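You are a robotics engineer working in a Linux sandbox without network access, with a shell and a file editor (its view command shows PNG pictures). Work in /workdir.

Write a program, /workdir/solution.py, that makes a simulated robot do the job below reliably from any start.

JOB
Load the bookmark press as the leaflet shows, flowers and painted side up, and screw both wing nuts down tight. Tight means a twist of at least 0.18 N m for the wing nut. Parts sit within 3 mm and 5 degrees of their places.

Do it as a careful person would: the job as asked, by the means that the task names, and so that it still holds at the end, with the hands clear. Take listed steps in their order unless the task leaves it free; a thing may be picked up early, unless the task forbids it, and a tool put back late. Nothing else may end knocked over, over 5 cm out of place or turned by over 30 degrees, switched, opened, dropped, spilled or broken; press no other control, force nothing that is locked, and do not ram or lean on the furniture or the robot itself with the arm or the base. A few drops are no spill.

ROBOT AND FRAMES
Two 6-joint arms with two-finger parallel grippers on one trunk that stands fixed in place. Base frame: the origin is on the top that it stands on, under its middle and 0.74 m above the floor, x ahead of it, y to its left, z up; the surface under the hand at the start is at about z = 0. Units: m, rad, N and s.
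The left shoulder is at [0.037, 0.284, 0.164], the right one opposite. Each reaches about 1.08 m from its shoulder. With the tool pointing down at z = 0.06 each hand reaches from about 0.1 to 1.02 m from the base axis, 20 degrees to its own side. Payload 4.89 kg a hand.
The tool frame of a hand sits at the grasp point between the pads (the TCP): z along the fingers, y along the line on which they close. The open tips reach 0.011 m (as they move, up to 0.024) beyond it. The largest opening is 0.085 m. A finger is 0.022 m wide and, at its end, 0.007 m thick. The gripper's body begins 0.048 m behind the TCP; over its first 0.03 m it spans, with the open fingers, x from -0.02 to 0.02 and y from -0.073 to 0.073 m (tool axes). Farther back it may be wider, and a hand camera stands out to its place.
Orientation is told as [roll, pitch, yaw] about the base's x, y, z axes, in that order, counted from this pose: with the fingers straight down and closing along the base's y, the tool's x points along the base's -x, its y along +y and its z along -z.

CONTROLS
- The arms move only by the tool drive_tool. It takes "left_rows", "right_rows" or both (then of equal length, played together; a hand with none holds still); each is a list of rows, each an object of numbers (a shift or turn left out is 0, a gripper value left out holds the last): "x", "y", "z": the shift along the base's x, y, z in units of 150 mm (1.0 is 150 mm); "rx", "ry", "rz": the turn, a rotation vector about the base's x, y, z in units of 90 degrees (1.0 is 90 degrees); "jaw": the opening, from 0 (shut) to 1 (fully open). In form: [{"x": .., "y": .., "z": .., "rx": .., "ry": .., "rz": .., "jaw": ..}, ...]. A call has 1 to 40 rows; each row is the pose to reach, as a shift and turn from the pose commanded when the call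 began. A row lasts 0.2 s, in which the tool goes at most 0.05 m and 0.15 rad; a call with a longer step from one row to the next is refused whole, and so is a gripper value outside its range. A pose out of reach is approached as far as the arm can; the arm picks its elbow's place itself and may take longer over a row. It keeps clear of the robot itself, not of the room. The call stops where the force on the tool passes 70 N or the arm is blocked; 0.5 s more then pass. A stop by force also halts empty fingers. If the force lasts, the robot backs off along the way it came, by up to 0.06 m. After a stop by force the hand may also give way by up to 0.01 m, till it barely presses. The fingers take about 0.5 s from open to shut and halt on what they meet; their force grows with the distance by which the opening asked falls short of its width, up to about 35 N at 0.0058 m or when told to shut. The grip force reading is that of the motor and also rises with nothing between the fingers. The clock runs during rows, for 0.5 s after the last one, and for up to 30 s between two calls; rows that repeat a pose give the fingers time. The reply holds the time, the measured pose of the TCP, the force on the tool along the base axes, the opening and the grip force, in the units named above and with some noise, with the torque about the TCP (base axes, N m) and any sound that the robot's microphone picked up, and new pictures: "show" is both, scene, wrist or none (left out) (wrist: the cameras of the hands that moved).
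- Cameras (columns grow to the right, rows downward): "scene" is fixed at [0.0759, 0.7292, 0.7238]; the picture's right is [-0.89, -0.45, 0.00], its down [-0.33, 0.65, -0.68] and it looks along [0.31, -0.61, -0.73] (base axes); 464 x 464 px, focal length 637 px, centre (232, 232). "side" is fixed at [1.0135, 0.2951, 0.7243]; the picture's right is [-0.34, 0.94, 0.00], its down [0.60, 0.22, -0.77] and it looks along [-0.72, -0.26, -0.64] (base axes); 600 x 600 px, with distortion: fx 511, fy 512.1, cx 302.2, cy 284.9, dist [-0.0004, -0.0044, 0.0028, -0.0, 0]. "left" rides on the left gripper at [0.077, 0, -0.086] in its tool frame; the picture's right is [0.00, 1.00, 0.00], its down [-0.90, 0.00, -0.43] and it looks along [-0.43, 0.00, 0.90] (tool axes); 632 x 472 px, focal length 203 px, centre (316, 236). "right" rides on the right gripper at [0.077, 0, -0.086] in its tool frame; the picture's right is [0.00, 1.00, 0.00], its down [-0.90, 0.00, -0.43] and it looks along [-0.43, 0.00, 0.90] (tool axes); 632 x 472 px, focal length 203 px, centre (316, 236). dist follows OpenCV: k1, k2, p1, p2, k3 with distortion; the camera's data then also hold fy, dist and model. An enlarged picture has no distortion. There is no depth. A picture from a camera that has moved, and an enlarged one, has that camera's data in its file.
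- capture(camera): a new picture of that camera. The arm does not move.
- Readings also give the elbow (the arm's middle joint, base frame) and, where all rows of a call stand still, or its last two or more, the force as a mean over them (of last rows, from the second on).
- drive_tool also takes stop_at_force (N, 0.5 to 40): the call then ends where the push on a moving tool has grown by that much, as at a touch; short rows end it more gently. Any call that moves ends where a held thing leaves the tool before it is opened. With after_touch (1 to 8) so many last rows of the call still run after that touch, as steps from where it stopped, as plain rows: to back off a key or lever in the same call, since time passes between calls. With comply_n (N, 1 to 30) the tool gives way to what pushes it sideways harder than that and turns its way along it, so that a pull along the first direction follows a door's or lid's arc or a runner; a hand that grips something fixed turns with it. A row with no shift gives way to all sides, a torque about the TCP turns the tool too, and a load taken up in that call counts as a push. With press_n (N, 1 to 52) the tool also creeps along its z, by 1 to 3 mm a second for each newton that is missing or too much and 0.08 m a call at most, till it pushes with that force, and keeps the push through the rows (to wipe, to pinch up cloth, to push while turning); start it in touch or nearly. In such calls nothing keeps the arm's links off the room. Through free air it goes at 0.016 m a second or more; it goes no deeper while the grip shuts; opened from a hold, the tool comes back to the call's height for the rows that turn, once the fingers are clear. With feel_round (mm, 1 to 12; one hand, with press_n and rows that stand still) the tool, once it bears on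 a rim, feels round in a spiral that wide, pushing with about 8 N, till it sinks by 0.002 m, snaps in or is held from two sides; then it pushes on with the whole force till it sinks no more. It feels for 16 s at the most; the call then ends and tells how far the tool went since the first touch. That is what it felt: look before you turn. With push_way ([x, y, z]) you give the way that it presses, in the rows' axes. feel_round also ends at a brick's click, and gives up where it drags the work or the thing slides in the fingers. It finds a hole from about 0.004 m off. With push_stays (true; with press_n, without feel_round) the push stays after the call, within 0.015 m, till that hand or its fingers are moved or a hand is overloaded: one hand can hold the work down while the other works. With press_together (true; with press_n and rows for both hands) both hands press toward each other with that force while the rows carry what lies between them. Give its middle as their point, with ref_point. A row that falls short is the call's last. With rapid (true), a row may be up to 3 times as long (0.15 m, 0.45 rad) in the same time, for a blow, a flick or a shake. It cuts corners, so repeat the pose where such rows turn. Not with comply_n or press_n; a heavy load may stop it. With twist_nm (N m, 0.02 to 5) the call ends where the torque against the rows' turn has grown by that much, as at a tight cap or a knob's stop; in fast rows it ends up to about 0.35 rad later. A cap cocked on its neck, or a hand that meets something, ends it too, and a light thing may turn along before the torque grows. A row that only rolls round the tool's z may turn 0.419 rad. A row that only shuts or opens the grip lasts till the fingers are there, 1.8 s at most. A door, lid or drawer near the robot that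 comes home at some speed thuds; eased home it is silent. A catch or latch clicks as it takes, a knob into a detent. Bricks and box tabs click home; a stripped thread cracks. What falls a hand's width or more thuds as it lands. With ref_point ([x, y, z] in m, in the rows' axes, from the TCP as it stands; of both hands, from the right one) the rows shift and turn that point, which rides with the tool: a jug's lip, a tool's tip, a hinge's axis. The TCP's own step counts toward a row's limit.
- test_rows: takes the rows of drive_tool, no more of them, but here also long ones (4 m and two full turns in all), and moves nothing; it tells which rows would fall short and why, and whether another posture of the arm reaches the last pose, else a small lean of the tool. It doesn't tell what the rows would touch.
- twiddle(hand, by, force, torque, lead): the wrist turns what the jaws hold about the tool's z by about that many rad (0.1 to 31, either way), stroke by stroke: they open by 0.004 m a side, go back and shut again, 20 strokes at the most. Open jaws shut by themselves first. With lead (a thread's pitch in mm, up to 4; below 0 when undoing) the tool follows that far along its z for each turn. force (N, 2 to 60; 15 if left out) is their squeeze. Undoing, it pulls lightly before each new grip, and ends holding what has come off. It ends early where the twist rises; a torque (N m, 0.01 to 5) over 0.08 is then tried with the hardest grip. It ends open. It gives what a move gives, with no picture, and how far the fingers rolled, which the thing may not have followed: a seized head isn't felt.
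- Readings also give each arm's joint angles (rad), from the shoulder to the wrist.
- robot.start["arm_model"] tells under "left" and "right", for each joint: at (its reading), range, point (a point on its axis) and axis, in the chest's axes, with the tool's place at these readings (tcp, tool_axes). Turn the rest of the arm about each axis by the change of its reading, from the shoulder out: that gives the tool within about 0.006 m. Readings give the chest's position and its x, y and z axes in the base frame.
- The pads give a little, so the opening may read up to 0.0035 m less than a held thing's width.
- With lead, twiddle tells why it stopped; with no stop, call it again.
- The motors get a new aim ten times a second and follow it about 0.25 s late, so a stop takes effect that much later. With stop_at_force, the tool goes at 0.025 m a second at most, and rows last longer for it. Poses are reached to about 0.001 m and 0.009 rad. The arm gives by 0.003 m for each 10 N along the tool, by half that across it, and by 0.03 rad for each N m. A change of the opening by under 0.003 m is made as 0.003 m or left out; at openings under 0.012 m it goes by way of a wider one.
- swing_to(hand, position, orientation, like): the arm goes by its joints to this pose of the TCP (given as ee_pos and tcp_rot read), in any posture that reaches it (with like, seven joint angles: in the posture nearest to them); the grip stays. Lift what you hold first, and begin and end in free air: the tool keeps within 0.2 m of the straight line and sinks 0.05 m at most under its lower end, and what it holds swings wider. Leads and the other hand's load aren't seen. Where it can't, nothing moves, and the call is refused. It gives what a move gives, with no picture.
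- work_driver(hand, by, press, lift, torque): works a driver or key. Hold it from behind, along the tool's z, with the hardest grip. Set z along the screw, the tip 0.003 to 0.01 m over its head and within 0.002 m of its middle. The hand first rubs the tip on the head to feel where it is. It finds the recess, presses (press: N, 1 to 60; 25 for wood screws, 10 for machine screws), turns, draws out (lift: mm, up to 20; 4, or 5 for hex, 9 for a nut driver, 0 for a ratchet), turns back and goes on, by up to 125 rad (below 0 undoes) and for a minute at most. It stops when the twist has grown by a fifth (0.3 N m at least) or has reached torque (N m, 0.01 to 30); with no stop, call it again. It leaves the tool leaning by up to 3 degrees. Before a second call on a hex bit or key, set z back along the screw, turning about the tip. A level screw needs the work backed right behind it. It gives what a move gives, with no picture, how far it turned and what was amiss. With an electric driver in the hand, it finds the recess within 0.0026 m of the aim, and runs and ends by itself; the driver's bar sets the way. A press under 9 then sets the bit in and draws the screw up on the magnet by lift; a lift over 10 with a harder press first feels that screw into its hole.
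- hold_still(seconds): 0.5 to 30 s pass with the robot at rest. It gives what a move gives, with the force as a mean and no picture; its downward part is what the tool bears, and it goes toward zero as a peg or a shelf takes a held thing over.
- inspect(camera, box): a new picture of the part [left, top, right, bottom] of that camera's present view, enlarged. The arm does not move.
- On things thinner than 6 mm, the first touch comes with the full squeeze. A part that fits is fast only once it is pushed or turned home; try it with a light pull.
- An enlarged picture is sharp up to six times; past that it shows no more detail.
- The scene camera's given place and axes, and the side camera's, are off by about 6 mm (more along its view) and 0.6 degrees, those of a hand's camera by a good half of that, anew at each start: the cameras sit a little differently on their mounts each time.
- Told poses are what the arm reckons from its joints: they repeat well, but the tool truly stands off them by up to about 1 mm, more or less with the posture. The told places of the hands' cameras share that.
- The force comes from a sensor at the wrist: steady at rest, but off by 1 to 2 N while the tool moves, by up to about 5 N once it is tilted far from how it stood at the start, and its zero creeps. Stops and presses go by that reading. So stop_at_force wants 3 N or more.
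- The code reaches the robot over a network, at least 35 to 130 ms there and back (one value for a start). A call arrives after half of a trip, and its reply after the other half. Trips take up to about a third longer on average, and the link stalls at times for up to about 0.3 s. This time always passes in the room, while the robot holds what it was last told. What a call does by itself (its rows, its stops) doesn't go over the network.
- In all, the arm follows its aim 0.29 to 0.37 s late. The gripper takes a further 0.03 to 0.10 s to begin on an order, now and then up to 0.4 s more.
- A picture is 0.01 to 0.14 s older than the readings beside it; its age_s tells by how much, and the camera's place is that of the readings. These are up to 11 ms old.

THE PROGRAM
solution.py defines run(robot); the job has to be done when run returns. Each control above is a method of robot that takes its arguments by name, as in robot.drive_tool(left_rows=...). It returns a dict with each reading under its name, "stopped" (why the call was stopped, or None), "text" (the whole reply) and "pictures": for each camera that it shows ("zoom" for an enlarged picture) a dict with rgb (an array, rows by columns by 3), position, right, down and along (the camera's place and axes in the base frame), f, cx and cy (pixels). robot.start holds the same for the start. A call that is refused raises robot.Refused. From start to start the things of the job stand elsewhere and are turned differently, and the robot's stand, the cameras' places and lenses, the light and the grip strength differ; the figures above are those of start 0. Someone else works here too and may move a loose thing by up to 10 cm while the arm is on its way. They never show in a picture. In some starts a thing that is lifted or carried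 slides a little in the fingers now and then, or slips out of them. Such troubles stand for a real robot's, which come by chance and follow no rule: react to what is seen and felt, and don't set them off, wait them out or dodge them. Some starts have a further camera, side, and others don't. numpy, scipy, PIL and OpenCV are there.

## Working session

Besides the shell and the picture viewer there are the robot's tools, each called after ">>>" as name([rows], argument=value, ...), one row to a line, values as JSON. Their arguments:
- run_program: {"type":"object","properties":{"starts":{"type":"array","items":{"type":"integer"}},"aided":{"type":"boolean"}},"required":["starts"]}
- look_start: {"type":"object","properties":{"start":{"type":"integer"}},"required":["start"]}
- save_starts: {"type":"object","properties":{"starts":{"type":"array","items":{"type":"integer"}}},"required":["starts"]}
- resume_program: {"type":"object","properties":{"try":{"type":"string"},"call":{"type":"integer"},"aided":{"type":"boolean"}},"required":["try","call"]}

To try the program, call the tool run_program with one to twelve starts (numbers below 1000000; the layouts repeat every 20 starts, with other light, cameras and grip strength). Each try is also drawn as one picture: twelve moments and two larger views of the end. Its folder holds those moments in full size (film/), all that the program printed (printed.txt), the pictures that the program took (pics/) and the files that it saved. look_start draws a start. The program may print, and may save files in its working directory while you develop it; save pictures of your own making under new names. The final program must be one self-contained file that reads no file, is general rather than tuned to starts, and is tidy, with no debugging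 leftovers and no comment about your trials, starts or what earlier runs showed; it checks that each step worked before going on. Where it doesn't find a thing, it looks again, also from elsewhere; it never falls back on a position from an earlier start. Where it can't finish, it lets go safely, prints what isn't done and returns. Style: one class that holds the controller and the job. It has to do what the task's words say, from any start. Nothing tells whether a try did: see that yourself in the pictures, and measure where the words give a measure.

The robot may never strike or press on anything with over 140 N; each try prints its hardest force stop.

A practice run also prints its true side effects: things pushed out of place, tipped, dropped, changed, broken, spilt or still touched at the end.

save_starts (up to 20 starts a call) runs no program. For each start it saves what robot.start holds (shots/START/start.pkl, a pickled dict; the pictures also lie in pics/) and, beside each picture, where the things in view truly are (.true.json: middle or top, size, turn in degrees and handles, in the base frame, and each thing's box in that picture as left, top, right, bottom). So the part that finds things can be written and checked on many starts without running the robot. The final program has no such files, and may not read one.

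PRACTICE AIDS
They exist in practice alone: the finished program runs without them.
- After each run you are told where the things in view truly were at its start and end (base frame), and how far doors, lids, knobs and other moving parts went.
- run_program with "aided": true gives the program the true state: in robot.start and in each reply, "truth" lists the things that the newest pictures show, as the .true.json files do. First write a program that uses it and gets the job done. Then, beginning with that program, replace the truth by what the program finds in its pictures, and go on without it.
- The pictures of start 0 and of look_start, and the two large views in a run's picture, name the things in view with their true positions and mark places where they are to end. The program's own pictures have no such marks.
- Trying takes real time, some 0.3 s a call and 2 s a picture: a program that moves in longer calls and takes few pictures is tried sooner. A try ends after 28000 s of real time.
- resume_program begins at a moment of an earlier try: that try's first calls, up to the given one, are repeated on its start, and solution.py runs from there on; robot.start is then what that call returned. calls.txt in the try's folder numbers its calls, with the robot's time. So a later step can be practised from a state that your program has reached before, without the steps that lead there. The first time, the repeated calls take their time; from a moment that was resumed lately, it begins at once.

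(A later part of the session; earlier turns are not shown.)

```bash
cd /workdir && sed -n 960,1260p core.py
```

```text
            better = max((fit(views, self.shapes[kind], start, LOOSE, 0.004) for start in starts), key=lambda f: f[1])
            if better[1] < best[1] + 0.01:
                break
            best = better
        return best if best[1] > support + 0.04 and self.may_lie(best[0]) else (sheet, support)

    def trust(self, pose):
        """What a sighting counts for, given how often a part has seemed to lie there in vain."""
        return 0.8 ** sum(norm(pose[:3, 3] - decoy) < 0.025 for decoy in self.decoys)

    def spot_sheet(self, views, kind, place):
        """(pose, support) of the sheet of this kind that is nearest to a place, however it lies."""
        def possible(pose, support):
            afloat = room(apply(pose, self.shapes[kind]["edges"][:, 0]), [TABLE, *self.things()])
            face = self.top_side(views, kind, pose) if afloat < 0.012 else None
            return face is not None and (support > 0.56 or tilt(face) < 65 * DEG)

        def distance(pose):
            return norm(pose[:2, 3] - place[:2])

        found = []
        for z, slope, bank in LIES:
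            matches = self.any_way_round(views, kind, (*place[:2], z), 0.16, LOOSE, slope * DEG, bank * DEG)
            matches = [self.sharpened(views, kind, *match) for match in matches if self.may_lie(match[0])]
            found = distinct(found + [match for match in matches if possible(*match)])
            if any(support * self.trust(pose) > 0.62 and distance(pose) < 0.05 for pose, support in found):
                break
        found.sort(key=lambda match: distance(match[0]) - 0.3 * match[1] * self.trust(match[0]))
        for pose, support in found:
            sheet = self.top_side(views, kind, self.levelled(views, kind, pose, support))
            if sheet is not None:
                return sheet, support * self.trust(pose)
        return None, 0

    def find_sheet(self, kind):
        """The pose of the sheet in work, looked for where it was last and then all over the table.

        After each search in vain, the next one looks from other places.
        """
        around, sightings = [np.array([0.35, self.middle + y, 0]) for y in (0, 0.3, -0.3)], []
        aside = rot(UP * 2.4 * self.vain_searches) @ [0.06 * (self.vain_searches > 0), 0, 0]
        for place in aside + (around if self.last_place is None else [self.last_place] + around):
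            sightings.append(self.spot_sheet(list(self.look_twice(place)), kind, place))
            if sightings[-1][1] > 0.45:
                break
        sheet, _ = max(sightings, key=lambda sighting: sighting[1])
        if sheet is None:
            self.vain_searches += 1
            raise RuntimeError(f"the {kind} was not found")
        self.last_place, self.vain_searches = sheet[:3, 3], 0
        return sheet

    def things(self):
        """The solids of the press, the rest boards and the sheets that still lie on them."""
        things = [(self.shapes["press"], shifted(self.press, UP * self.stack_top()))]
        things += [(self.shapes["rest board"], pose) for pose in self.boards.values()]
        things += [(self.shapes[kind], pose) for kind, poses in self.places.items() for pose in poses]
        return [solid for thing in things for solid in solids_at(*thing)]

    def clutter(self):
        return [TABLE, *self.stand, *self.things()]

    def pinches(self, kind, sheet):
        """Yield the pinches on a sheet's long edges that the hand has room for, those in its middle first.

        Each is the tool's pose in the sheet's frame, with the open tips level with its top, and the width to grip.
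        """
        solids, bank = self.clutter(), np.arcsin(sheet[2, 1])
        slants = (0, bank) if 0.1 < abs(bank) < 0.55 else (0,)
        for along, slant, turn in itertools.product((0.008, 0.028, 0.055, 0.08), slants, (0, np.pi)):
            width = SHEET_WIDTH * np.cos(slant) + THICKNESS[kind] * abs(np.sin(slant))
            tool = frame([along * np.cos(turn), 0, -THICKNESS[kind] / 2], rot([-slant, 0, 0]) @ rot(UP * turn) @ DOWN)
            edges = apply(inv(tool), grid([0], (-SHEET_WIDTH / 2, SHEET_WIDTH / 2)))
            tool = tool @ frame([0, 0, edges[:, 2].max() - finger_reach(width + SLACK)])
            if all(room(apply(sheet @ tool, gripper_points(width + SLACK) + depth * UP), solids) > -0.0005
                   for depth in (0.002, -0.015, -0.03, -0.045)):
                yield tool, width

    def strokes(self, kind, sheet):
        """(tool's pose, shift) of the free strokes that would move a sheet: to a pinch, or else into the open.

        A sheet that lies flat is drawn along by its face; one that leans is pushed by an end or its upper edge.
        """
        solids, lean, strokes = self.stand + self.things(), np.sign(sheet[2, 1]) * (abs(sheet[2, 1]) > 0.1), []
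        face = apply(sheet, grid(np.linspace(-0.092, 0.092, 13), np.linspace(-0.025, 0.025, 5)))
        edges = (0, 180) if abs(sheet[2, 1]) > 0.72 else (0, 180, -90 * lean)
        for angle in np.array(edges if lean else range(0, 360, 30)) * DEG:
            way, tips, yaw = rot(UP * (heading(sheet) + angle))[:, 0], sheet[:3, 3], heading(sheet) + np.pi / 2
            if lean:
                edge = [-0.095 * np.cos(angle), -0.028 * np.sin(angle) - 0.008 * lean * np.cos(angle) ** 2, 0]
                tips, yaw = apply(sheet, edge) - 0.015 * way - 0.002 * UP, heading(sheet) + angle
            tool, before = tool_at(tips + UP * finger_reach(0.012), yaw), None
            for far in np.arange(0, 0.125, 0.01):
                goal, moved = shifted(sheet, far * way), np.r_[face + UP * 0.002, apply(tool, gripper_points(0.012))]
                if room(moved + far * way, solids) < -0.001 or goal[0, 3] < min(0.21, sheet[0, 3]):
                    break
                along = next((abs(pinch[0, 3]) for pinch, _ in self.pinches(kind, goal)), None)
                if None not in (along, before):
                    strokes.append((far + 1.5 * max(along, before), tool, (far + 0.004) * way))
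                elif far > 0.015:
                    spaces = [min(room(point[None] * [1, 1, 0], solids), 0.03) for point in face[::2] + far * way]
                    strokes.append((1 - np.mean(spaces), tool, (far + 0.004) * way))
                before = along
        return [stroke[1:] for stroke in sorted(strokes, key=lambda stroke: stroke[0])]

    def draw_clear(self, kind, sheet):
        """Move a sheet that the fingers cannot get at, with the first of the strokes that a hand can make."""
        place, strokes = sheet[:3, 3], self.strokes(kind, sheet)[:35]
        for hand, (tool, shift), turn in itertools.product(self.hands_for(place), strokes, (0, np.pi)):
            tool = tool @ level(0, 0, 0, turn)
            self.choose(hand, place)
            path = self.plan(hand, shifted(tool, 0.03 * UP), tool, shifted(tool, shift), opening=0.012)
            if path:
                break
        else:
            self.decoys.append(place)
            raise RuntimeError(f"the {kind} is out of reach")
        self.grip(hand, 0.012)
        self.go(hand, path)
        touched = self.lower(hand, shifted(tool, -0.004 * UP))
        if abs(sheet[2, 1]) > 0.1:
            self.move(hand, shifted(self.pose(hand), 0.001 * touched * UP))
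            self.follow(hand, between(self.pose(hand), shifted(self.pose(hand), shift), 0.003), stop_at_force=4)
        elif touched:
            stroke = [self.pose(hand)] * 4 + between(self.pose(hand), shifted(self.pose(hand), shift), 0.003)
            self.call("drive_tool", **{hand + "_rows": self.rows(stroke[0], stroke)}, press_n=4)
        self.last_place = place + shift / 2
        self.rise(hand, TRAVEL_Z)

    def take_sheet(self, kind, sheet):
        """Pinch a sheet and lift it. Returns the hand and the sheet's pose in the tool's frame.

        The open finger tips feel whether there is room beside the sheet; if there is none, it is drawn clear.
        """
        def pinch(depth):
            return sheet @ tool @ frame(depth * UP)

        def look_again():
            views = [self.look(hand)]
            for match in self.find_slabs(views, kind, [sheet], 0.008, STEADY)[:1]:
                return self.levelled(views, kind, *match)
            self.decoys.append(sheet[:3, 3])
            raise RuntimeError(f"the {kind} is no longer where it was")

        blocked = []
        for hand, (tool, width) in itertools.product(self.hands_for(sheet[:3, 3]), self.pinches(kind, sheet)):
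            if any(abs(tool[0, 3] - along) < 0.025 for along in blocked):
                continue
            path = self.plan(self.choose(hand, sheet[:3, 3]), pinch(-0.045), pinch(0.005), opening=width + SLACK)
            if path is None:
                continue
            self.grip(hand, width + SLACK)
            self.go(hand, path)
            sheet = look_again()
            self.settle(hand, pinch(-0.035))
            self.lower(hand, pinch(THICKNESS[kind] + 0.0026))
            if (inv(pinch(0)) @ self.pose(hand))[2, 3] > 0.002 + 0.002 * (abs(pinch(0)[2, 1]) > 0.2):
                self.move(hand, self.pose(hand) @ frame(UP * (finger_reach(width + SLACK) - finger_reach(width))))
                return hand, self.take_hold(hand, sheet, (width - 0.004, width + 0.004), [*self.free_rails, sheet])
            self.move(hand, pinch(-0.045))
            blocked.append(tool[0, 3])
        self.draw_clear(kind, sheet)
        raise RuntimeError(f"the fingers found no room beside the {kind}")

    def take_by_faces(self, kind, sheet):
        """Pinch a sheet that stands on edge, so that it can be let down onto its back. False if there is no room."""
        place, up, thickness = sheet[:3, 3], np.sign(sheet[2, 1]), THICKNESS[kind]
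        opening, foot = thickness + 2 * SLACK, frame([0, -up * SHEET_WIDTH / 2, -thickness])
        rests = [rails @ level(0, 0, 0, turn) @ foot @ frame(axes=rot([up * 50 * DEG, 0, 0])) @ inv(foot)
                 for rails in self.free_rails for turn in (0, np.pi)]
        tips = sheet @ frame([0, up * 0.016, -thickness / 2], rot([up * np.pi / 2, 0, 0]))
        for hand, turn in itertools.product(self.hands_for(place), (0, np.pi)):
            tool = tips @ level(0, 0, -finger_reach(opening), turn)
            if room(apply(tool, gripper_points(opening)), self.clutter()) < 0:
                continue
            path = self.plan(self.choose(hand, place), tool @ frame(-0.035 * UP), tool, opening=opening)
            if path:
                self.grip(hand, opening)
                self.go(hand, path)
                self.lower(hand, tool, 0.02)
                self.take_hold(hand, sheet, (0.0015, thickness + 0.003), [*rests, sheet])
                self.rise(hand, 0.18)
                return True
        return False

    def hand_over(self, giver, kind, held):
        """Pass a sheet that is held by its back to the other hand, which takes it by its face and holds it level."""
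        taker, held = OTHER[giver], self.see_held_sheet(self.look(giver), kind, held)
        tips = apply(held, [np.sign(held[0, 0]) * 0.075, 0, -THICKNESS[kind] / 2])
        pinch = frame(tips, rot([0, 220 * DEG, 0])) @ frame(-finger_reach(SHEET_WIDTH) * UP)
        self.grip(taker, 0.075)
        self.rise(giver, 0.22)
        for x, yaw in itertools.product((0.32, 0.36, 0.28), np.array([90, 105, 75]) * DEG * SIDE[giver]):
            offer = tool_at([x, self.middle, 0.22], yaw, 70 * DEG)
            take, turned = offer @ pinch, tool_at(apply(offer, tips) + 0.02 * UP, yaw, 40 * DEG)
            path = self.plan(giver, offer, offer @ frame(-0.05 * UP))
            if path and self.route(taker, [take @ frame(-0.05 * UP), take, turned]):
                break
        else:
            raise RuntimeError(f"the hands cannot meet to turn the {kind} over")
        self.go(giver, path)
        self.check_grip(giver)
        self.move(taker, take @ frame(-0.05 * UP))
        self.settle(taker, self.pose(giver) @ pinch)
        face = turned_over(kind, self.pose(giver) @ held)
        self.take_hold(taker, face, (SHEET_WIDTH - 0.004, SHEET_WIDTH + 0.004), self.free_rails)
        self.release(giver)
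        self.move(giver, offer @ frame(-0.05 * UP))
        self.park(giver, tucked=True)
        self.move(self.choose(taker), turned)

    def see_held_sheet(self, view, kind, held):
        """The held sheet's pose in the tool's frame, measured anew. It is added to what blocks the view."""
        hand, shape = view["hand"], self.shapes[kind]
        self.check_grip(hand)
        tool, freedom = self.pose(hand), (0.005, 0.002, 0.003, 0.06, 0.05, 0.01)
        sheet, support = fit([view], shape, tool @ held, freedom)
        if support < 0.55:
            slides = itertools.product(np.arange(-0.03, 0.031, 0.005), (0, 0.004, -0.004), np.arange(-16, 17, 4) * DEG)
            sheet, support = max((fit([view], shape, tool @ held @ frame([x, 0, z], rot([0, pitch, 0])), freedom)
                                  for x, z, pitch in slides), key=lambda result: result[1])
        if support < 0.45:
            raise RuntimeError(f"the {kind} is not seen in the hand")
        zooms = [self.magnify(view, apply(sheet, [end * BOLT_X, 0, 0]), 0.07) for end in (-1, 1)]
        sheet = fit([view] + zooms, shape, sheet, freedom, 0.001)[0]
        view["solids"] = view["solids"] + solids_at(shape, sheet)
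        return inv(tool) @ sheet

    def slip_on(self, hand, kind, held):
        """Bring the held sheet's holes down over both bolts and let go."""
        def crosswise():
            yaw = heading(self.press) - np.copysign(np.pi / 2, heading(self.press))
            return tool_at(apply(level(*self.press[:2, 3], TRAVEL_Z, yaw), [0.03, 0, 0]), yaw)

        def tool_for(clearance):
            return shifted(self.press, UP * (BOLT_TOP + clearance + THICKNESS[kind])) @ inv(held)

        for attempt in range(4):
            heights = (0.1,) * (attempt > 1) + (0, 0, 0.1, 0, 0.18, 0)
            (rear, front), held = self.sight_bolts(hand, crosswise, (-1, 1),
                                                   lambda view: self.see_held_sheet(view, kind, held), heights)
            if abs(norm(front - rear) - 2 * BOLT_X) > 0.003:
                continue
            self.press = level(*(rear + front)[:2] / 2, 0, np.arctan2(*(front - rear)[1::-1]))
            self.travel(hand, tool_for(0.008))
            held = self.see_held_sheet(self.look(hand), kind, held)
            self.settle(hand, tool_for(0.003))
            self.lower(hand, tool_for(-0.008), 0.011, force=4)
            self.check_grip(hand)
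            if self.pose(hand)[2, 3] < tool_for(-0.0055)[2, 3]:
                tips = apply(tool_for(0), finger_corners(SHEET_WIDTH))[:, 2].min()
                self.lower(hand, tool_for(self.stack_top() + 0.0015 - min(tips, BOLT_TOP)), 0.002, force=6)
                if self.see_bolt(self.look(hand), -1) is not None:
                    self.release(hand)
                    return
        self.recheck_press(hand)
        raise RuntimeError(f"the {kind} did not go onto the bolts")

    def seated(self, kind):
        """Whether a sheet that was left at the press lies face up on the stack, with the bolts through it."""
        def covered(x, y):
            tints = self.tints(view, apply(top, grid(x * np.linspace(0.06, 0.088, 8), (y * 0.019, y * 0.023))))
            contrast = norm(np.subtract(TINT[kind], TINT[self.stack[-1]]))
            return len(tints) > 4 and norm(np.median(tints, 0) - TINT[kind]) < 0.35 * contrast

        if self.last_place is None or norm(self.last_place[:2] - self.press[:2, 3]) > 0.05:
            return False
        hand = self.choose(self.active)
        self.travel(hand, tool_at(apply(self.press, [0.04, 0, 0.15]), heading(self.press)))
        view, top = self.look(hand), shifted(self.press, UP * (self.stack_top() + THICKNESS[kind]))
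        face = self.top_side([view], kind, top)
        return (face is not None and face[2, 2] > 0 and all(covered(x, y) for x in (-1, 1) for y in (-1, 1))
                and all(self.see_bolt(view, end) is not None for end in (-1, 1)))

    def in_place(self, kind, sheet):
        """Whether a sheet at this pose has its face up and both holes where the bolts leave the stack."""
        holes = np.abs(apply(inv(self.press) @ sheet, grid((-BOLT_X, BOLT_X), [0])))
        return sheet[2, 2] > 0 and np.abs(holes - [BOLT_X, 0, self.stack_top() + THICKNESS[kind]]).max() < 0.004

    def lay(self, kind):
        """Bring the next sheet onto the stack. One that is not held as it should be is put back on the rails first."""
        sheet = None if self.seated(kind) else self.find_sheet(kind)
        if sheet is not None and not self.in_place(kind, sheet):
            if abs(sheet[2, 1]) > 0.87 and self.take_by_faces(kind, sheet):
                raise RuntimeError(f"the {kind} has to be laid flat")
            hand, held = self.take_sheet(kind, min(sheet, turned_over(kind, sheet), key=tilt))
            if abs(held[0, 3]) > 0.03 or abs(held[2, 1]) > 0.08:
                raise RuntimeError(f"the {kind} has to be taken anew, squarely and in its middle")
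            if sheet[2, 2] < 0:
                self.hand_over(hand, kind, held)
                raise RuntimeError(f"the {kind} has to be taken anew, face up")
            self.slip_on(hand, kind, held)
            if not self.seated(kind):
                raise RuntimeError(f"the {kind} does not lie on the stack")
        self.stack.append(kind)
        self.decoys = []
        self.shapes["press"] = press_shape(self.stack_top())

    # ------------------------------------------------------------ the nuts

    def steel_spots(self, views):
```

```bash
cd /workdir && sed -n 1260,1660p core.py
```

```text
    def steel_spots(self, views):
        """Places of small grey things on the table and on the press, the likeliest first."""
        found = []
        for on_press in (False, True):
            middle, grey, count = np.array([0.35, self.middle, 0.01 + on_press * self.stack_top()]), 0, 1e-3
            for view in views:
                image, valid, points = top_view(view, middle, 0.6, 0.003)
                valid &= norm(points[..., :2] - view["camera"][:2, 3], axis=2) < 0.38
                tints = chroma(image) - self.wood[view["hand"]]
                likeness = np.exp(-0.5 * (norm(tints - TINT["steel"], axis=2) / 0.1) ** 2)
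                grey, count = grey + valid * likeness, count + valid
            grey = (grey / count).astype(np.float32)
            spots = cv2.GaussianBlur(grey, (0, 0), 2) - 1.5 * cv2.GaussianBlur(grey, (0, 0), 8)
            peaks = (spots == cv2.dilate(spots, np.ones((13, 13)))) & (spots > 0.04)
            for place, strength in zip(points[peaks], spots[peaks]):
                ahead, aside = apply(inv(self.leaflet), place)[:2]
                off_press = np.max(np.abs(apply(inv(self.press), place))[:2] - (0.1, 0.035))
                on_table = place[0] > 0.05 and abs(place[1] - self.middle) < 0.57 and ahead < 0.19 * (abs(aside) > 0.22)
                if on_table and (off_press < 0) == on_press:
                    found.append((strength * (1 if off_press > 0.015 else 0.3), place))
        return [place for _, place in sorted(found, key=lambda spot: -spot[0])[:16]]

    def best_nut(self, views, starts, freedom):
        return max((fit(views, self.nut, start, freedom, 0.0015) for start in starts),
                   key=lambda result: result[1], default=(None, 0))

    def examine(self, place, attitudes):
        """(pose, support) of what looks most like a nut near this place, from two enlarged pictures."""
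        guesses = [frame(place, rot(UP * yaw * DEG) @ rot([slope * DEG, 0, 0]) @ rot(UP * roll * DEG))
                   for slope, roll in attitudes for yaw in range(0, 360 if slope % 180 else 180, 12)]
        views, zooms, sightings = [], [], []
        for view in self.look_twice(place):
            views.append(view)
            zooms.append(self.magnify(view, place, 0.08))
            matches = itertools.islice(search(zooms[-1], self.nut, guesses, 0.02, 0.0007), 16)
            fits = [fit(zooms[-1:], self.nut, match, (0.005,) * 3 + (0.2,) * 3, 0.0015) for match in matches]
            sightings.append([pose for pose, _ in sorted(fits, key=lambda result: -result[1])[:4]])
        starts, eyes = [], [zoom["camera"][:3, 3] for zoom in zooms]
        for pair in itertools.product(*sightings):
            rays = np.column_stack([pose[:3, 3] - eye for pose, eye in zip(pair, eyes)])
            lengths = np.linalg.lstsq(rays * [1, -1], eyes[1] - eyes[0], rcond=None)[0]
            starts += [frame((sum(eyes) + rays @ lengths) / 2, pose[:3, :3]) for pose in pair]
        self.see_board(views, place)
        return self.best_nut(zooms, starts, (0.005,) * 3 + (0.2,) * 3)

    def find_nut(self):
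        """The pose of a nut that is not yet on its way down a bolt, looked for where it was last and then all over."""
        def places():
            """Yield where to look, and what support ends the search there."""
            if self.last_place is not None:
                below = self.last_place * [1, 1, 0]
                yield below + UP * (0.008 + lift_over(below[None], self.clutter())), 0.4
            views = [view for hand in self.hands_for([0, 0]) for view in self.survey(hand, OVERVIEW)]
            self.see_press(views[::len(OVERVIEW)])
            yield from zip(self.steel_spots(views), itertools.count(0.52, -0.02))

        best, best_support = None, 0
        for place, enough in places():
            nut, support = self.examine(place, NUT_ATTITUDES)
            if support > 0.4 and all(norm(nut[:3, 3] - self.bolt(end)) > 0.015 for end in self.nuts):
                afloat = room(apply(nut, self.nut["edges"][:, 0]), self.clutter())
                support *= self.trust(nut)
                if abs(afloat) < 0.0035 and support > best_support:
                    best, best_support = shifted(nut, -afloat * UP), support
            if best_support > enough:
                break
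        if best is None:
            raise RuntimeError("no loose wing nut was found")
        self.last_place = best[:3, 3]
        return best

    @staticmethod
    def ways_to_set_down(held):
        """(cost, yaw, pitch), best first: leave the nut standing, or else lying on its boss and both wing tips."""
        ways = []
        for pitch, yaw in itertools.product(range(-20, 71, 3), (0, -90, 90)):
            slope = tilt(tool_at([0, 0, 0], 0, pitch * DEG) @ held) / DEG
            cost = slope + abs(yaw) / 3 if slope < 37 else 140 + 2 * abs(slope - 118) - abs(yaw) / 3
            ways.append((cost + abs(pitch) / 10, yaw * DEG, pitch * DEG))
        return sorted(ways)

    def nut_pinches(self, nut):
        """(cost, tool's pose) of the pinches across the wing tips that the hand has room for, the best first."""
        solids, reach, pinches = self.clutter(), finger_reach(NUT_OPENING), []
        tips = apply(nut, [[[x * NUT_SPAN / 2, y * 0.001, 0.006] for y in (-1, 1)] for x in (-1, 1)])
        for side, skew, pitch in itertools.product((-1, 1), (0, -10, 10), (0, -10, -20, 20, 35, 50)):
            roll, choices = -side * np.arcsin(nut[2, 0]), []
            yaw, bank = heading(nut) + (90 * side + skew) * DEG, roll - np.clip(roll, -0.35, 0.35)
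            axes = tool_at([0, 0, 0], yaw, pitch * DEG, bank)
            for offset in (0, -0.002, 0.002, -0.004, 0.004, -0.006, 0.006):
                tool = shifted(axes, tips.mean((0, 1)) - apply(axes, [offset, 0, reach - 0.004]))
                points = apply(tool, gripper_points(NUT_OPENING))
                tool = shifted(tool, UP * max(lift_over(points, solids), -np.ptp(tips[..., 2].mean(1)) / 2))
                x, _, z = apply(inv(tool), tips).T
                overlap = np.minimum(0.009 - np.abs(x), reach - z).max(0).min()
                choices.append((overlap - abs(offset) / 10, tool))
            overlap, tool = max(choices, key=lambda choice: choice[0])
            held = inv(tool) @ nut
            effort = -100 if held[2, 2] < -np.cos(5 * DEG) else self.ways_to_set_down(held)[0][0]
            risk = 3 * abs(skew) + abs(pitch) / 3 + 100 * np.exp(-max(overlap, 0) / 0.0012)
            pinches += [(effort + risk * (1 + len(self.misses)), tool)] * int(overlap > 0.0005)
        return sorted(pinches, key=lambda pinch: pinch[0])

    def nut_grabs(self, nut):
        """(cost, tool's pose) of grips on any part of a nut, the best first.

        The hand may lean away from the press, if the nut lies beside it, or else from the arm's base.
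        """
        solids, body, grabs = self.clutter(), apply(nut, self.nut["edges"][:, 0]), []
        spine = apply(self.press, np.clip(apply(inv(self.press), nut[:3, 3]), [-BOLT_X, 0, 0], [BOLT_X, 0, 1]))
        outward = nut[:3, 3] - spine if 0.03 < norm(nut[:3, 3] - spine) < 0.075 else self.from_base(nut[:3, 3])
        for yaw, lean in itertools.product(range(0, 360, 15), (0, 16, 32, 45, 58)):
            axes = frame(axes=rot(np.cross(UP, outward) / norm(outward) * lean * DEG)) @ tool_at([0, 0, 0], yaw * DEG)
            choices = []
            for offset in np.linspace(-0.009, 0.009, 7):
                tool = shifted(axes, nut[:3, 3] - apply(axes, [offset, 0, finger_reach(NUT_OPENING) - 0.007]))
                tool = shifted(tool, UP * max(lift_over(apply(tool, gripper_points(NUT_OPENING)), solids), -0.004))
                x, y, z = apply(inv(tool), body).T
                share = np.mean((np.abs(x) < 0.01) & (z < finger_reach(NUT_OPENING) - 0.001))
                choices.append((share * (np.abs(y).max() < NUT_OPENING / 2 - 0.0015), tool))
            share, tool = max(choices, key=lambda choice: choice[0])
            grabs += [((lean / 10) ** 3 - 200 * share, tool)] * int(share > 0.2)
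        return sorted(grabs, key=lambda grab: grab[0])

    def nut_grips(self, nut):
        """Lists of about equally good grips on a nut: pinches before grabs, and what has just failed last."""
        ranks = {}
        for kind, grips in enumerate((self.nut_pinches(nut), self.nut_grabs(nut))):
            for cost, tool in grips:
                failed = sum(gap(tool, old)[0] < 0.015 and abs(tool[:3, 1] @ old[:3, 1]) > 0.8 for old in self.misses)
                ranks.setdefault((failed, kind, (cost - grips[0][0]) // 60), []).append(tool)
        return [ranks[rank] for rank in sorted(ranks)]

    def level_nut(self, nut):
        """Press a nut that has rolled onto one wing down onto both, lest it spring out of a pinch. True if done."""
        if abs(nut[2, 2]) > 0.15 or not 0.15 < abs(nut[2, 0]) < 0.45:
            return False
        opening, place = 0.018, apply(nut, 0.015 * UP) * [1, 1, 0] + UP * (nut[2, 3] + 0.002)
        for hand, turn in itertools.product(self.hands_for(place), (-np.pi / 2, np.pi / 2)):
            tool = tool_at(place + UP * finger_reach(opening), heading(nut) + turn)
            tipped = shifted(tool, 0.005 * (nut[:3, 2] - UP))   # the wings swing outward as they sink
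            if room(apply(tipped, gripper_points(opening)), self.clutter()) < 0:
                continue
            path = self.plan(self.choose(hand, place), shifted(tool, 0.025 * UP), tool, tipped, opening=opening)
            if path:
                self.grip(hand, opening)
                self.go(hand, path)
                self.lower(hand, tool)
                self.lower(hand, tipped)
                self.rise(hand, TRAVEL_Z)
                return True
        return False

    def take_nut(self, nut):
        """Grip a nut and lift it. Returns the hand and the nut's pose in the tool's frame."""
        place = nut[:3, 3]
        choices = [(hand, tool) for grips in self.nut_grips(nut) for hand in self.hands_for(place) for tool in grips]
        for hand, tool in choices:
            path = self.plan(self.choose(hand, place), shifted(tool, 0.04 * UP), tool, opening=NUT_OPENING)
            if path:
                break
        else:
            self.decoys.append(place)
            raise RuntimeError("the wing nut is out of reach")
        self.grip(hand, NUT_OPENING)
        self.go(hand, path)
        zoom = self.magnify(self.look(hand), place, 0.05)
        starts = [nut, *itertools.islice(search(zoom, self.nut, [nut], 0.005, 0.0005), 2)]
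        seen, support = self.best_nut([zoom], starts, (0.0007,) * 3 + (0.03,) * 3)
        self.misses.append(tool)
        if support < 0.36:
            self.decoys.append(place)
            raise RuntimeError("the wing nut is no longer where it was")
        tool = shifted(tool, (seen - nut)[:3, 3])
        self.settle(hand, shifted(tool, 0.016 * UP))
        touched = self.lower(hand, shifted(tool, -0.002 * UP))
        if self.pose(hand)[2, 3] > tool[2, 3] + 0.0035:
            raise RuntimeError("the fingers met something beside the wing nut")
        if touched:   # the tips move forward as they shut
            width = np.ptp(apply(inv(tool) @ seen, self.nut["edges"][:, 0])[:, 1])
            self.move(hand, self.pose(hand) @ frame(UP * (finger_reach(NUT_OPENING) - finger_reach(width))))
        held = self.take_hold(hand, seen, (0.009, NUT_SPAN + 0.004), [seen])
        self.misses = []
        with contextlib.suppress(*MISHAPS):
            held = self.see_held_nut(self.look(hand), held, 0.5)
        return hand, held

    def ready_for_bolt(self, hand, held):
        """Whether the hand has the nut upright and by its wing tips."""
        return held[2, 2] < -np.cos(5 * DEG) and self.opening(hand) > NUT_SPAN - 0.004

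    def set_down(self, hand, held):
        """Put the held nut on the hand's rest board, standing if the hand can lean far enough."""
        points = np.r_[apply(held, self.nut["edges"][:, 0]), finger_corners(self.opening(hand))]
        spots = apply(self.boards[hand], grid([-0.008], SIDE[hand] * np.array([0.084, 0.034])))
        for (_, yaw, pitch), spot in itertools.product(self.ways_to_set_down(held), spots):
            tool = tool_at([0, 0, 0], yaw, pitch)
            tool = shifted(tool, [*(spot - apply(tool, held[:3, 3]))[:2], BOARD_TOP - apply(tool, points)[:, 2].min()])
            path = self.plan(hand, shifted(tool, 0.025 * UP), tool)
            if path:
                break
        else:
            raise RuntimeError("there is no room to set the wing nut down")
        self.go(hand, path)
        self.lower(hand, shifted(tool, -0.012 * UP), 0.017)
        self.check_grip(hand)
        self.release(hand)
        self.rise(hand, TRAVEL_Z)

    def see_held_nut(self, view, held, least_support=0.3):
        """The held nut's pose in the tool's frame, measured anew."""
        self.check_grip(view["hand"])
        tool = self.pose(view["hand"])
        zoom = self.magnify(view, apply(tool, held[:3, 3]), 0.04)
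        slides = itertools.product((0, -9, 9, -18, 18), range(-20, 21, 10), [0])
        guesses = [tool @ frame(held[:3, 3], rot(np.array(slide) * DEG) @ held[:3, :3]) for slide in slides]
        starts = [tool @ held, *itertools.islice(search(zoom, self.nut, guesses, 0.008, 0.0004), 6)]
        nut, support = self.best_nut([zoom], starts, (0.003, 0.003, 0.001, 0.1, 0.05, 0.05))
        if support < least_support:
            raise RuntimeError("the wing nut is not seen in the hand")
        return inv(tool) @ nut

    def stroke_start(self, hand, end):
        """A yaw from which this hand can turn half a turn and a little more over the bolt, or None."""
        place = self.bolt(end) + 0.023 * UP
        for yaw in np.array([95, 60, 130, 25, 160, -10]) * DEG:
            sweep = [tool_at(place, yaw - turn) for turn in (0, 1.7, 3.4)]
            if self.plan(hand, tool_at([*place[:2], TRAVEL_Z], yaw), *sweep, opening=0.042):
                return yaw
        return None

    def start_thread(self, hand, held):
        """Set the upright nut on a free bolt and give it its first half turn; let go only if the thread took it."""
        def twirl(angle):
            axis = self.pose(hand)[:3, :3] @ held[:3, 3]
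            self.turn(hand, angle, 0.2, press_n=3, twist_nm=0.12, ref_point=axis.tolist())
            self.check_grip(hand)

        for end in sorted({-1, 1} - set(self.nuts), key=lambda end: -self.bolt(end)[1] * SIDE[hand]):
            yaw = self.stroke_start(hand, end)
            if yaw is not None:
                break
        else:
            raise RuntimeError("the free bolt is out of reach")
        for attempt, aside in enumerate((0, 0, 0.0007, -0.0007)):
            heights = (0.1,) * (attempt == 1) + (0, 0.1, 0, 0.18, 0)
            (top,), held = self.sight_bolts(hand, lambda: tool_at([*self.bolt(end)[:2], TRAVEL_Z + 0.01], yaw), [end],
                                            lambda view: self.see_held_nut(view, held), heights)
            if not self.ready_for_bolt(hand, held):
                return self.set_down(hand, held)
            tool = tool_at([0, 0, 0], yaw)
            tool = shifted(tool, top - apply(tool @ held, [0, 0, -NUT_HEIGHT / 2]) + aside * tool[:3, 0])
            self.settle(hand, shifted(tool, 0.004 * UP))
            touched = self.lower(hand, shifted(tool, -0.007 * UP), 0.011)
            if not touched or self.pose(hand)[2, 3] > tool[2, 3] - 0.0015:
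                continue
            twirl(-np.pi)
            if self.pose(hand)[2, 3] < tool[2, 3] - THREAD_BITE:
                self.ease_off(hand)
                self.release(hand)
                self.rise(hand, TRAVEL_Z)
                self.last_place = None
                self.nuts.append(end)
                return None
            twirl((yaw + 1 - lean_and_yaw(self.pose(hand))[1]) % (2 * np.pi) - 1)
        raise RuntimeError("the wing nut did not go onto the bolt")

    def off_bolt(self, nut, end):
        return norm((nut[:3, 3] - self.bolt(end))[:2])

    def see_nut_on_bolt(self, end):
        """The pose of the nut on this bolt. If it is gone, the bolt counts as free again."""
        for _ in range(2):
            nut, support = self.examine(self.bolt(end) + 0.003 * UP, NUT_ATTITUDES[:1])
            if support < 0.4 or self.off_bolt(nut, end) > 0.002:
                self.recheck_press(self.active)
            if support > 0.4 and self.off_bolt(nut, end) < 0.005:
                return nut
        self.tight.discard(end)
        if self.see_bolt(self.look(self.active), end) is not None:
            self.nuts.remove(end)
        raise RuntimeError("the wing nut is not seen on its bolt")

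    def grip_wings(self, hand):
        if not 0.0015 < self.grip(hand, 0) < 0.007:
            raise RuntimeError("the fingers do not hold the wings")

    def screw_down(self, hand, nut, top_yaw, seated):
        """Grip the wings by their faces, run the nut down stroke by stroke and tighten it."""
        yaw, end_yaw = top_yaw - (top_yaw - heading(nut)) % np.pi, top_yaw - np.pi - 0.2
        place = nut[:3, 3] + UP * (0.0028 + finger_reach(0.003))
        self.grip(hand, 0.042)
        self.travel(hand, tool_at(place + 0.02 * UP, yaw))
        self.settle(hand, tool_at(place + 0.012 * UP, yaw))
        if self.lower(hand, tool_at(place, yaw)):
            raise RuntimeError("the fingers met something above the wing nut")
        unloaded, free_run = self.now[hand + "_moment"][2], nut[2, 3] - NUT_HEIGHT / 2 - self.stack_top()
        self.grip_wings(hand)
        first_yaw, slack, lead = yaw, 0, THREAD_PITCH / (2 * np.pi)
        for _ in range(90):
            yaw += wrap(lean_and_yaw(self.pose(hand))[1] - yaw)
            sunk, angle = min((first_yaw - yaw) * lead, free_run + 0.001), yaw - end_yaw - 0.05
            if angle < 0.1:
                self.ease_off(hand)
                self.grip(hand, 0.042)
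                self.turn(hand, np.pi, 0.4, self.pose(hand)[2, 3] - (place[2] - sunk))
                self.grip_wings(hand)
                yaw, first_yaw = yaw + np.pi, first_yaw + np.pi
            elif not seated:
                if free_run - sunk > 0.0015:
                    seated = self.turn(hand, -angle, 0.3, angle * lead, twist_nm=0.09)
                else:
                    self.turn(hand, 0, 0.1, press_n=HOLD_DOWN)
                    seated = self.turn(hand, -angle, 0.1, press_n=HOLD_DOWN, twist_nm=0.11)
                yaw, slack = yaw - angle / 2, 0
            else:
                self.turn(hand, -0.07, 0.1, press_n=HOLD_DOWN)
                twist = self.now[hand + "_moment"][2] - unloaded
                if twist >= TWIST:
                    self.ease_off(hand)
                    self.grip(hand, 0.042)
                    self.rise(hand, TRAVEL_Z)
                    return
                slack += twist < 0.08
                seated = slack < 5
                if not seated:
                    self.ease_off(hand)
        raise RuntimeError("the wing nut does not come tight")

    def tighten(self, end):
        """Screw the nut on this bolt tight, and see that it sits on the board."""
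        nut = self.see_nut_on_bolt(end)
        for hand in self.hands_for(nut[:3, 3]):
            yaw = self.stroke_start(self.choose(hand), end)
            if yaw is not None:
                break
        else:
            raise RuntimeError("the wing nut on the bolt is out of reach")
        self.screw_down(hand, nut, yaw, end in self.tight)
        self.tight.discard(end)
        if self.see_nut_on_bolt(end)[2, 3] - NUT_HEIGHT / 2 > self.stack_top() + 0.002:
            raise RuntimeError("the wing nut has stopped above the board")
        self.tight.add(end)

    def fasten(self):
        """Bring one more nut onto a bolt, standing it up first if need be, and screw it tight."""
        pressed = False
        for _ in range(9):
            for end in set(self.nuts) - self.tight:
                return self.tighten(end)
            nut = self.find_nut()
            perched = [end for end in (-1, 1) if self.off_bolt(nut, end) < 0.003 and tilt(nut) < 8 * DEG]
            if perched:
                self.nuts += perched
                self.last_place = None
                continue
            pressed = not pressed and self.level_nut(nut)
            if pressed:
                continue
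            hand, held = self.take_nut(nut)
            if self.ready_for_bolt(hand, held):
                self.start_thread(hand, held)
            else:
                self.set_down(hand, held)
        raise RuntimeError("the wing nut could not be stood up")

    # ------------------------------------------------------------ the job

    def run(self):
        try:
            for hand in SIDE:
                self.rise(hand, 0.34)
            self.persist(3, self.take_stock)
            for kind in ORDER:
                self.last_place = None
                if self.places[kind]:
                    self.free_rails.insert(0, self.places[kind].pop())
                    self.last_place = self.free_rails[0][:3, 3]
                self.persist(12, self.lay, kind)
            self.last_place = None
            while len(self.tight) < 2:
                self.persist(12, self.fasten)
            self.persist(3, self.tighten, self.nuts[0])
        except MISHAPS as trouble:
            print(f"Stopped: {trouble}.")
        try:
            for hand in SIDE:
                self.let_go(hand)
                self.park(hand)
        except MISHAPS as trouble:
            print(f"The hands are not parked: {trouble}.")
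        left = [f"lay the {kind}" for kind in ORDER[len(self.stack) - 1:]]
        left += ["screw a wing nut tight"] * (2 - len(self.tight))
        print("Not done: " + ", ".join(left) + "." if left else "The press is loaded and both wing nuts are tight.")


def run(robot):
    BookmarkPress(robot).run()
```

```bash
cd /workdir && cat dev.py | head -80; cat ed.py; ls *.py | head -80; sed -n 825,868p core.py
```

```text
# ======== development wrapper (not part of the final program)
import pickle, time, traceback, os, sys
_fit=fit
LOG=open('log.txt','w'); TESTS=open('tests.txt','w')
def log(*a):
    print(*a,file=LOG); LOG.flush()
def brief(x):
    if isinstance(x,np.ndarray):
        if x.shape==(4,4):
            if x[2,2]<-0.1 or True:
                return f"[{x[0,3]*1000:.1f} {x[1,3]*1000:.1f} {x[2,3]*1000:.1f} h{heading(x)/DEG:.1f} t{tilt(x)/DEG:.1f}]"
        return np.array2string(x,precision=4,suppress_small=True,threshold=20).replace('\n','')
    if isinstance(x,dict): return '<view>' if 'image' in x else '<dict>'
    if isinstance(x,(list,tuple)): return '('+' '.join(brief(y) for y in x[:6])+')'
    if isinstance(x,(float,np.floating)): return f'{x:.4g}'
    if callable(x): return '<f>'
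    return str(x)
class Dev(BookmarkPress):
    depth=0; ncall=0; nimg=0; npic=0; fits=[]
    def call(self,control,**k):
        r=super().call(control,**k)
        if control=='test_rows' and any('short' in x for x in r): print('TEST',self.now['clock'],r['text'][:300].replace('\n',' | '),file=TESTS,flush=True)
        if control!='test_rows':
            notes=[l for l in r['text'].split('\n') if l and not l.startswith(('left_','right_','chest','clock','stops so far')) and 'joints allow' not in l and 'hardest press' not in l] if 'left_ee_pos' in r else []
            h='left' if 'left_rows' in k else 'right'
            if control=='drive_tool' and (r['stopped'] or notes or len(k)>1): log('  '*self.depth,'.',r['clock'],{a:b for a,b in k.items() if 'rows' not in a},(r['stopped'] or '').split(';')[0][:70].replace('the force on the tool changed','F').replace('stopped in ',''),r[h+'_ee_pos'],r[h+'_tcp_rot'][2],'F',r[h+'_ft_force'],'Mz',r[h+'_moment'][2],'w',r[h+'_grip_width'],[n[:100] for n in notes if not n.startswith('stopped')])
        if r.get('stopped') and not any(a in k for a in ('stop_at_force','twist_nm')) and 'left the tool' not in r['stopped']: TROUBLE.insert(0,'FORCE %.0f'%self.now['clock'])
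        if 'leant' in r['text']: TROUBLE.insert(0,'LEANT %.0f'%self.now['clock'])
        for t in r.get('truth') or []:
            if any(w in t['name'] for w in ('nut','press b','card','blotter')) and r.get('pictures') and control=='capture':
                key=(t['name'],tuple(t['centre']),t['yaw'],t['tilt'])
                if key not in self.seen and t['centre'][2]<0.075: self.seen.add(key); log('  '*self.depth,'  TRUTH',*key)
        return r
    seen=set(); nsp=0
    def spot_sheet(self,views,kind,place):
        r,s=super().spot_sheet(views,kind,place); log('  '*self.depth,'spot',brief(r),round(float(s),2))
        T=self.now.get('truth')
        if T and (r is None or tilt(r)>0.12 or r[2,3]<0.012) and self.nsp<12:
            vs=[dict(v,image=cv2.imencode('.png',np.clip(v['image']+.5,0,255).astype(np.uint8))[1]) for v in views]
            pickle.dump(dict(views=vs,kind=kind,place=place,truth=T,press=self.press,stack=list(self.stack),wood=self.wood,stand=self.stand,found=r),open(f'spot{self.nsp:02d}.pkl','wb')); self.nsp+=1
        return r,s
    def save(self,name,items):
        for views,shape,pose,sup in items:
            for v in views[-2:]:
                im=np.clip(v['image'][...,::-1],0,255).astype(np.uint8).copy()
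                X,_=outline(shape,pose,v['camera'][:3,3])
                for u in project(v,X[in_sight(v,X)]): cv2.circle(im,tuple(np.round(u*4).astype(int)),3,(0,255,0),-1,cv2.LINE_AA,2)
                cv2.putText(im,f'{name} {sup:.2f} t{self.now["clock"]:.0f}',(5,22),0,0.7,(0,0,255),2)
                cv2.imwrite(f'o{self.nimg:03d}_{name}.jpg',im); self.nimg+=1
def fit(views,shape,guess,freedom,reach=0.003):
    r=_fit(views,shape,guess,freedom,reach); Dev.fits.append((views,shape,r[0],r[1])); return r
def traced(name,pic):
    f=getattr(BookmarkPress,name)
    def g(self,*a,**k):
        quiet=name in('find_slabs','best_nut','see_bolt','see_press','bolt_in_hole','see_held_sheet','see_held_nut','steel_spots','stroke_start','seated')
        if not quiet: log('  '*self.depth,self.now['clock'],name,*map(brief,a))
        self.depth+=1; n=len(Dev.fits)
        try: r=f(self,*a,**k)
        except RuntimeError as e:
            self.depth-=1
            if not getattr(e,'told',0):
                e.told=1; log('  '*self.depth,'!!!',self.now['clock'],name,e); TROUBLE.append(f"{self.now['clock']:.0f} {name}: {e}")
                F=Dev.fits[n:]
                if F and pic: self.save('X'+name,[max(F,key=lambda x:x[3])])
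            raise
        self.depth-=1
        F=Dev.fits[n:]
        sup=sorted((round(float(x[3]),2) for x in F),reverse=True)[:4]
        mute=name=='find_slabs' and (self.leaflet is None or not r or self.depth>2 or a[1]=='press') or (name=='seated' and not r and not F)
        if (r is not None or quiet) and not mute: log('  '*self.depth,'->',name,a[1] if name=='find_slabs' else '',brief(r),sup if pic or name=='see_press' else '',brief(self.press) if name=='see_press' else '')
        if F and pic and not mute and (r is not None and len(r) if name=='find_slabs' else True): self.save(name,[F[-1] if name=='see_held_sheet' else max(F,key=lambda x:x[3])])
        if self.depth<=1: del Dev.fits[:]
        return r
    setattr(Dev,name,g)
TROUBLE=[]
for n in 'take_stock lay find_sheet take_sheet take_by_faces hand_over slip_on draw_clear put_back seated fasten find_nut examine level_nut take_nut set_down start_thread see_nut_on_bolt screw_down tighten see_press steel_spots stroke_start'.split(): traced(n,False)
def _np(self,nut):
    r=BookmarkPress.nut_pinches(self,nut); log('  '*self.depth,'pinches',len(r),[(round(c),round(tilt(inv(t)@nut)/DEG)) for c,t in r[:4]],'roll',round(np.arcsin(nut[2,0])/DEG)); return r
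class Ed:
    def __init__(s,f='core.py'): s.f=f; s.s=open(f).read()
    def rep(s,a,b,cnt=1):
        assert s.s.count(a)==cnt,(a,s.s.count(a))
        s.s=s.s.replace(a,b)
    def block(s,start,end,new):
        i=s.s.index(start); j=s.s.index(end,i+1)
        s.s=s.s[:i]+new+s.s[j:]
    def save(s):
        open(s.f,'w').write(s.s)
        open('solution.py','w').write(open('core.py').read()+open('dev.py').read())
        compile(open('solution.py').read(),'solution.py','exec')
blur.py
cal0.py
cal1.py
core.py
dev.py
dev_edge.py
dev_plain.py
dr.py
dw.py
e1.py
ed.py
exp_drop.py
exp_drop2.py
exp_tuck.py
faces.py
fake.py
leaf.py
lg.py
lib0.py
lib1.py
m0.py
mont.py
nl.py
nut.py
nuts20.py
rp.py
sl.py
solution.py
st.py
stat_roll.py
t1.py
t10.py
t11.py
t12.py
t13.py
t14.py
t15.py
t16.py
t17.py
t2.py
t20.py
t21.py
t22.py
t23.py
t24.py
t25.py
t26.py
t27.py
t28.py
t29.py
t3.py
t4.py
t5.py
t6.py
t7.py
t8.py
t9.py
t_corner.py
t_self.py
tl.py
truth.py
vis.py
    def find_leaflet(self, views):
        """The foot of the leaflet: a long strip of paper with bare wood before and beside it."""
        cell, paper, count = 0.004, 0, 1e-3
        for view in views:
            image, valid, points = top_view(view, np.array([0.5, 0, 0]), 0.45, cell)
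            tints = chroma(image) - self.wood[view["hand"]]
            paper, count = paper + valid * (tints @ TINT["leaflet"] > 0.5 * norm(TINT["leaflet"]) ** 2), count + valid
        pattern = np.zeros((125, 12), np.float32)
        pattern[10:115, :6], pattern[:, 6:], pattern[10:115, 6:] = -1, -1, 1
        match = cv2.filter2D((paper / count - 0.5).astype(np.float32), -1, pattern, borderType=cv2.BORDER_CONSTANT)
        match[np.abs(points[..., 0] - 0.5) > 0.13] = 0
        if match.max() < 0.15 * pattern.size:
            raise RuntimeError("the leaflet was not found")
        x, y, _ = points.reshape(-1, 3)[match.argmax()]
        self.leaflet = level(x - cell, y, 0)
        wedge = prism(np.array([[0, 0], [0.2, 0], [0.2, 0.27], [0.155, 0.27]]), -0.22, 0.22)
        self.stand = solids_at(wedge, self.leaflet @ frame(axes=rot([np.pi / 2, 0, 0])))
        for view in views:
            view["solids"] = view["solids"] + self.stand

    def take_stock(self):
        """Look the table over: the leaflet, the sheets, the cameras' mounts and the press."""
        surveys = {hand: self.survey(hand, OVERVIEW + CLOSE_VIEWS) for hand in SIDE}
        overviews = [view for views in surveys.values() for view in views[:len(OVERVIEW)]]
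        self.wood, self.places = {}, {kind: [] for kind in ORDER}
        for hand, views in surveys.items():
            table = grid(np.arange(0.14, 0.46, 0.01), SIDE[hand] * np.arange(-0.1, 0.45, 0.01))
            self.wood[hand] = np.median(np.vstack([self.tints(view, table) for view in views[:len(OVERVIEW)]]), 0)
        if self.leaflet is None:
            self.find_leaflet(overviews)
        for hand, views in surveys.items():
            self.calibrate(hand, views, self.find_on_rails(hand, views[1:4:2], (-0.01, 0, 0.01)))
            sheets = self.calibrate(hand, views, self.find_on_rails(hand, views[:2] + views[4:6], (0,)))
            guesses = [pose @ level(0, y, -pose[2, 3]) for _, pose in sheets for y in (-0.084, 0, 0.084)]
            self.boards[hand] = max((fit(views, self.shapes["rest board"], guess, FLAT) for guess in guesses),
                                    key=lambda result: result[1])[0]
            for kind, pose in sheets:
                self.places[kind].append(pose)
        self.middle = np.mean([board[1, 3] for board in self.boards.values()])
        self.see_press(overviews[::len(OVERVIEW)])
        self.recheck_press(self.active)
        if self.press is None:
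            raise RuntimeError("the press was not found")
```

```bash
cd /workdir && D=$(ls -d */083_start918 2>/dev/null || find . -maxdepth 3 -name "083_start918" -type d); echo $D; sed -n 325,375p $D/calls.txt | cut -c1-200; cat $D/printed.txt | head
```

```text
runs/083_start918
325 469.6 s drive_tool
326 469.8 s test_rows
327 473.5 s drive_tool
328 474.7 s drive_tool
329 474.8 s test_rows
330 478.0 s drive_tool
331 478.1 s capture
332 478.2 s test_rows
333 482.2 s drive_tool
334 482.3 s capture
335 483.8 s test_rows
336 487.0 s drive_tool
337 487.6 s test_rows
338 489.4 s drive_tool
339 493.2 s drive_tool
340 496.9 s drive_tool
341 499.4 s drive_tool
342 501.0 s drive_tool
343 502.6 s drive_tool
344 503.7 s drive_tool
345 504.9 s drive_tool
346 506.4 s drive_tool
347 506.6 s test_rows
348 508.3 s drive_tool
349 508.4 s capture
350 508.6 s test_rows
351 512.5 s drive_tool
352 512.6 s capture
353 514.4 s test_rows
354 517.5 s drive_tool
355 518.3 s test_rows
356 519.8 s drive_tool
357 523.6 s drive_tool
358 527.4 s drive_tool
359 530.0 s drive_tool
360 531.5 s drive_tool
361 532.9 s drive_tool
362 534.0 s drive_tool
363 535.2 s drive_tool
364 536.5 s drive_tool
365 536.7 s test_rows
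366 538.4 s drive_tool
367 538.5 s capture
368 538.7 s test_rows
369 542.6 s drive_tool
370 542.7 s capture
371 544.5 s test_rows
372 547.7 s drive_tool
373 548.5 s test_rows
374 550.0 s drive_tool
375 553.8 s drive_tool
Stopped: the fingers found no room beside the card.
Not done: lay the card, lay the painted board, screw a wing nut tight, screw a wing nut tight.
```

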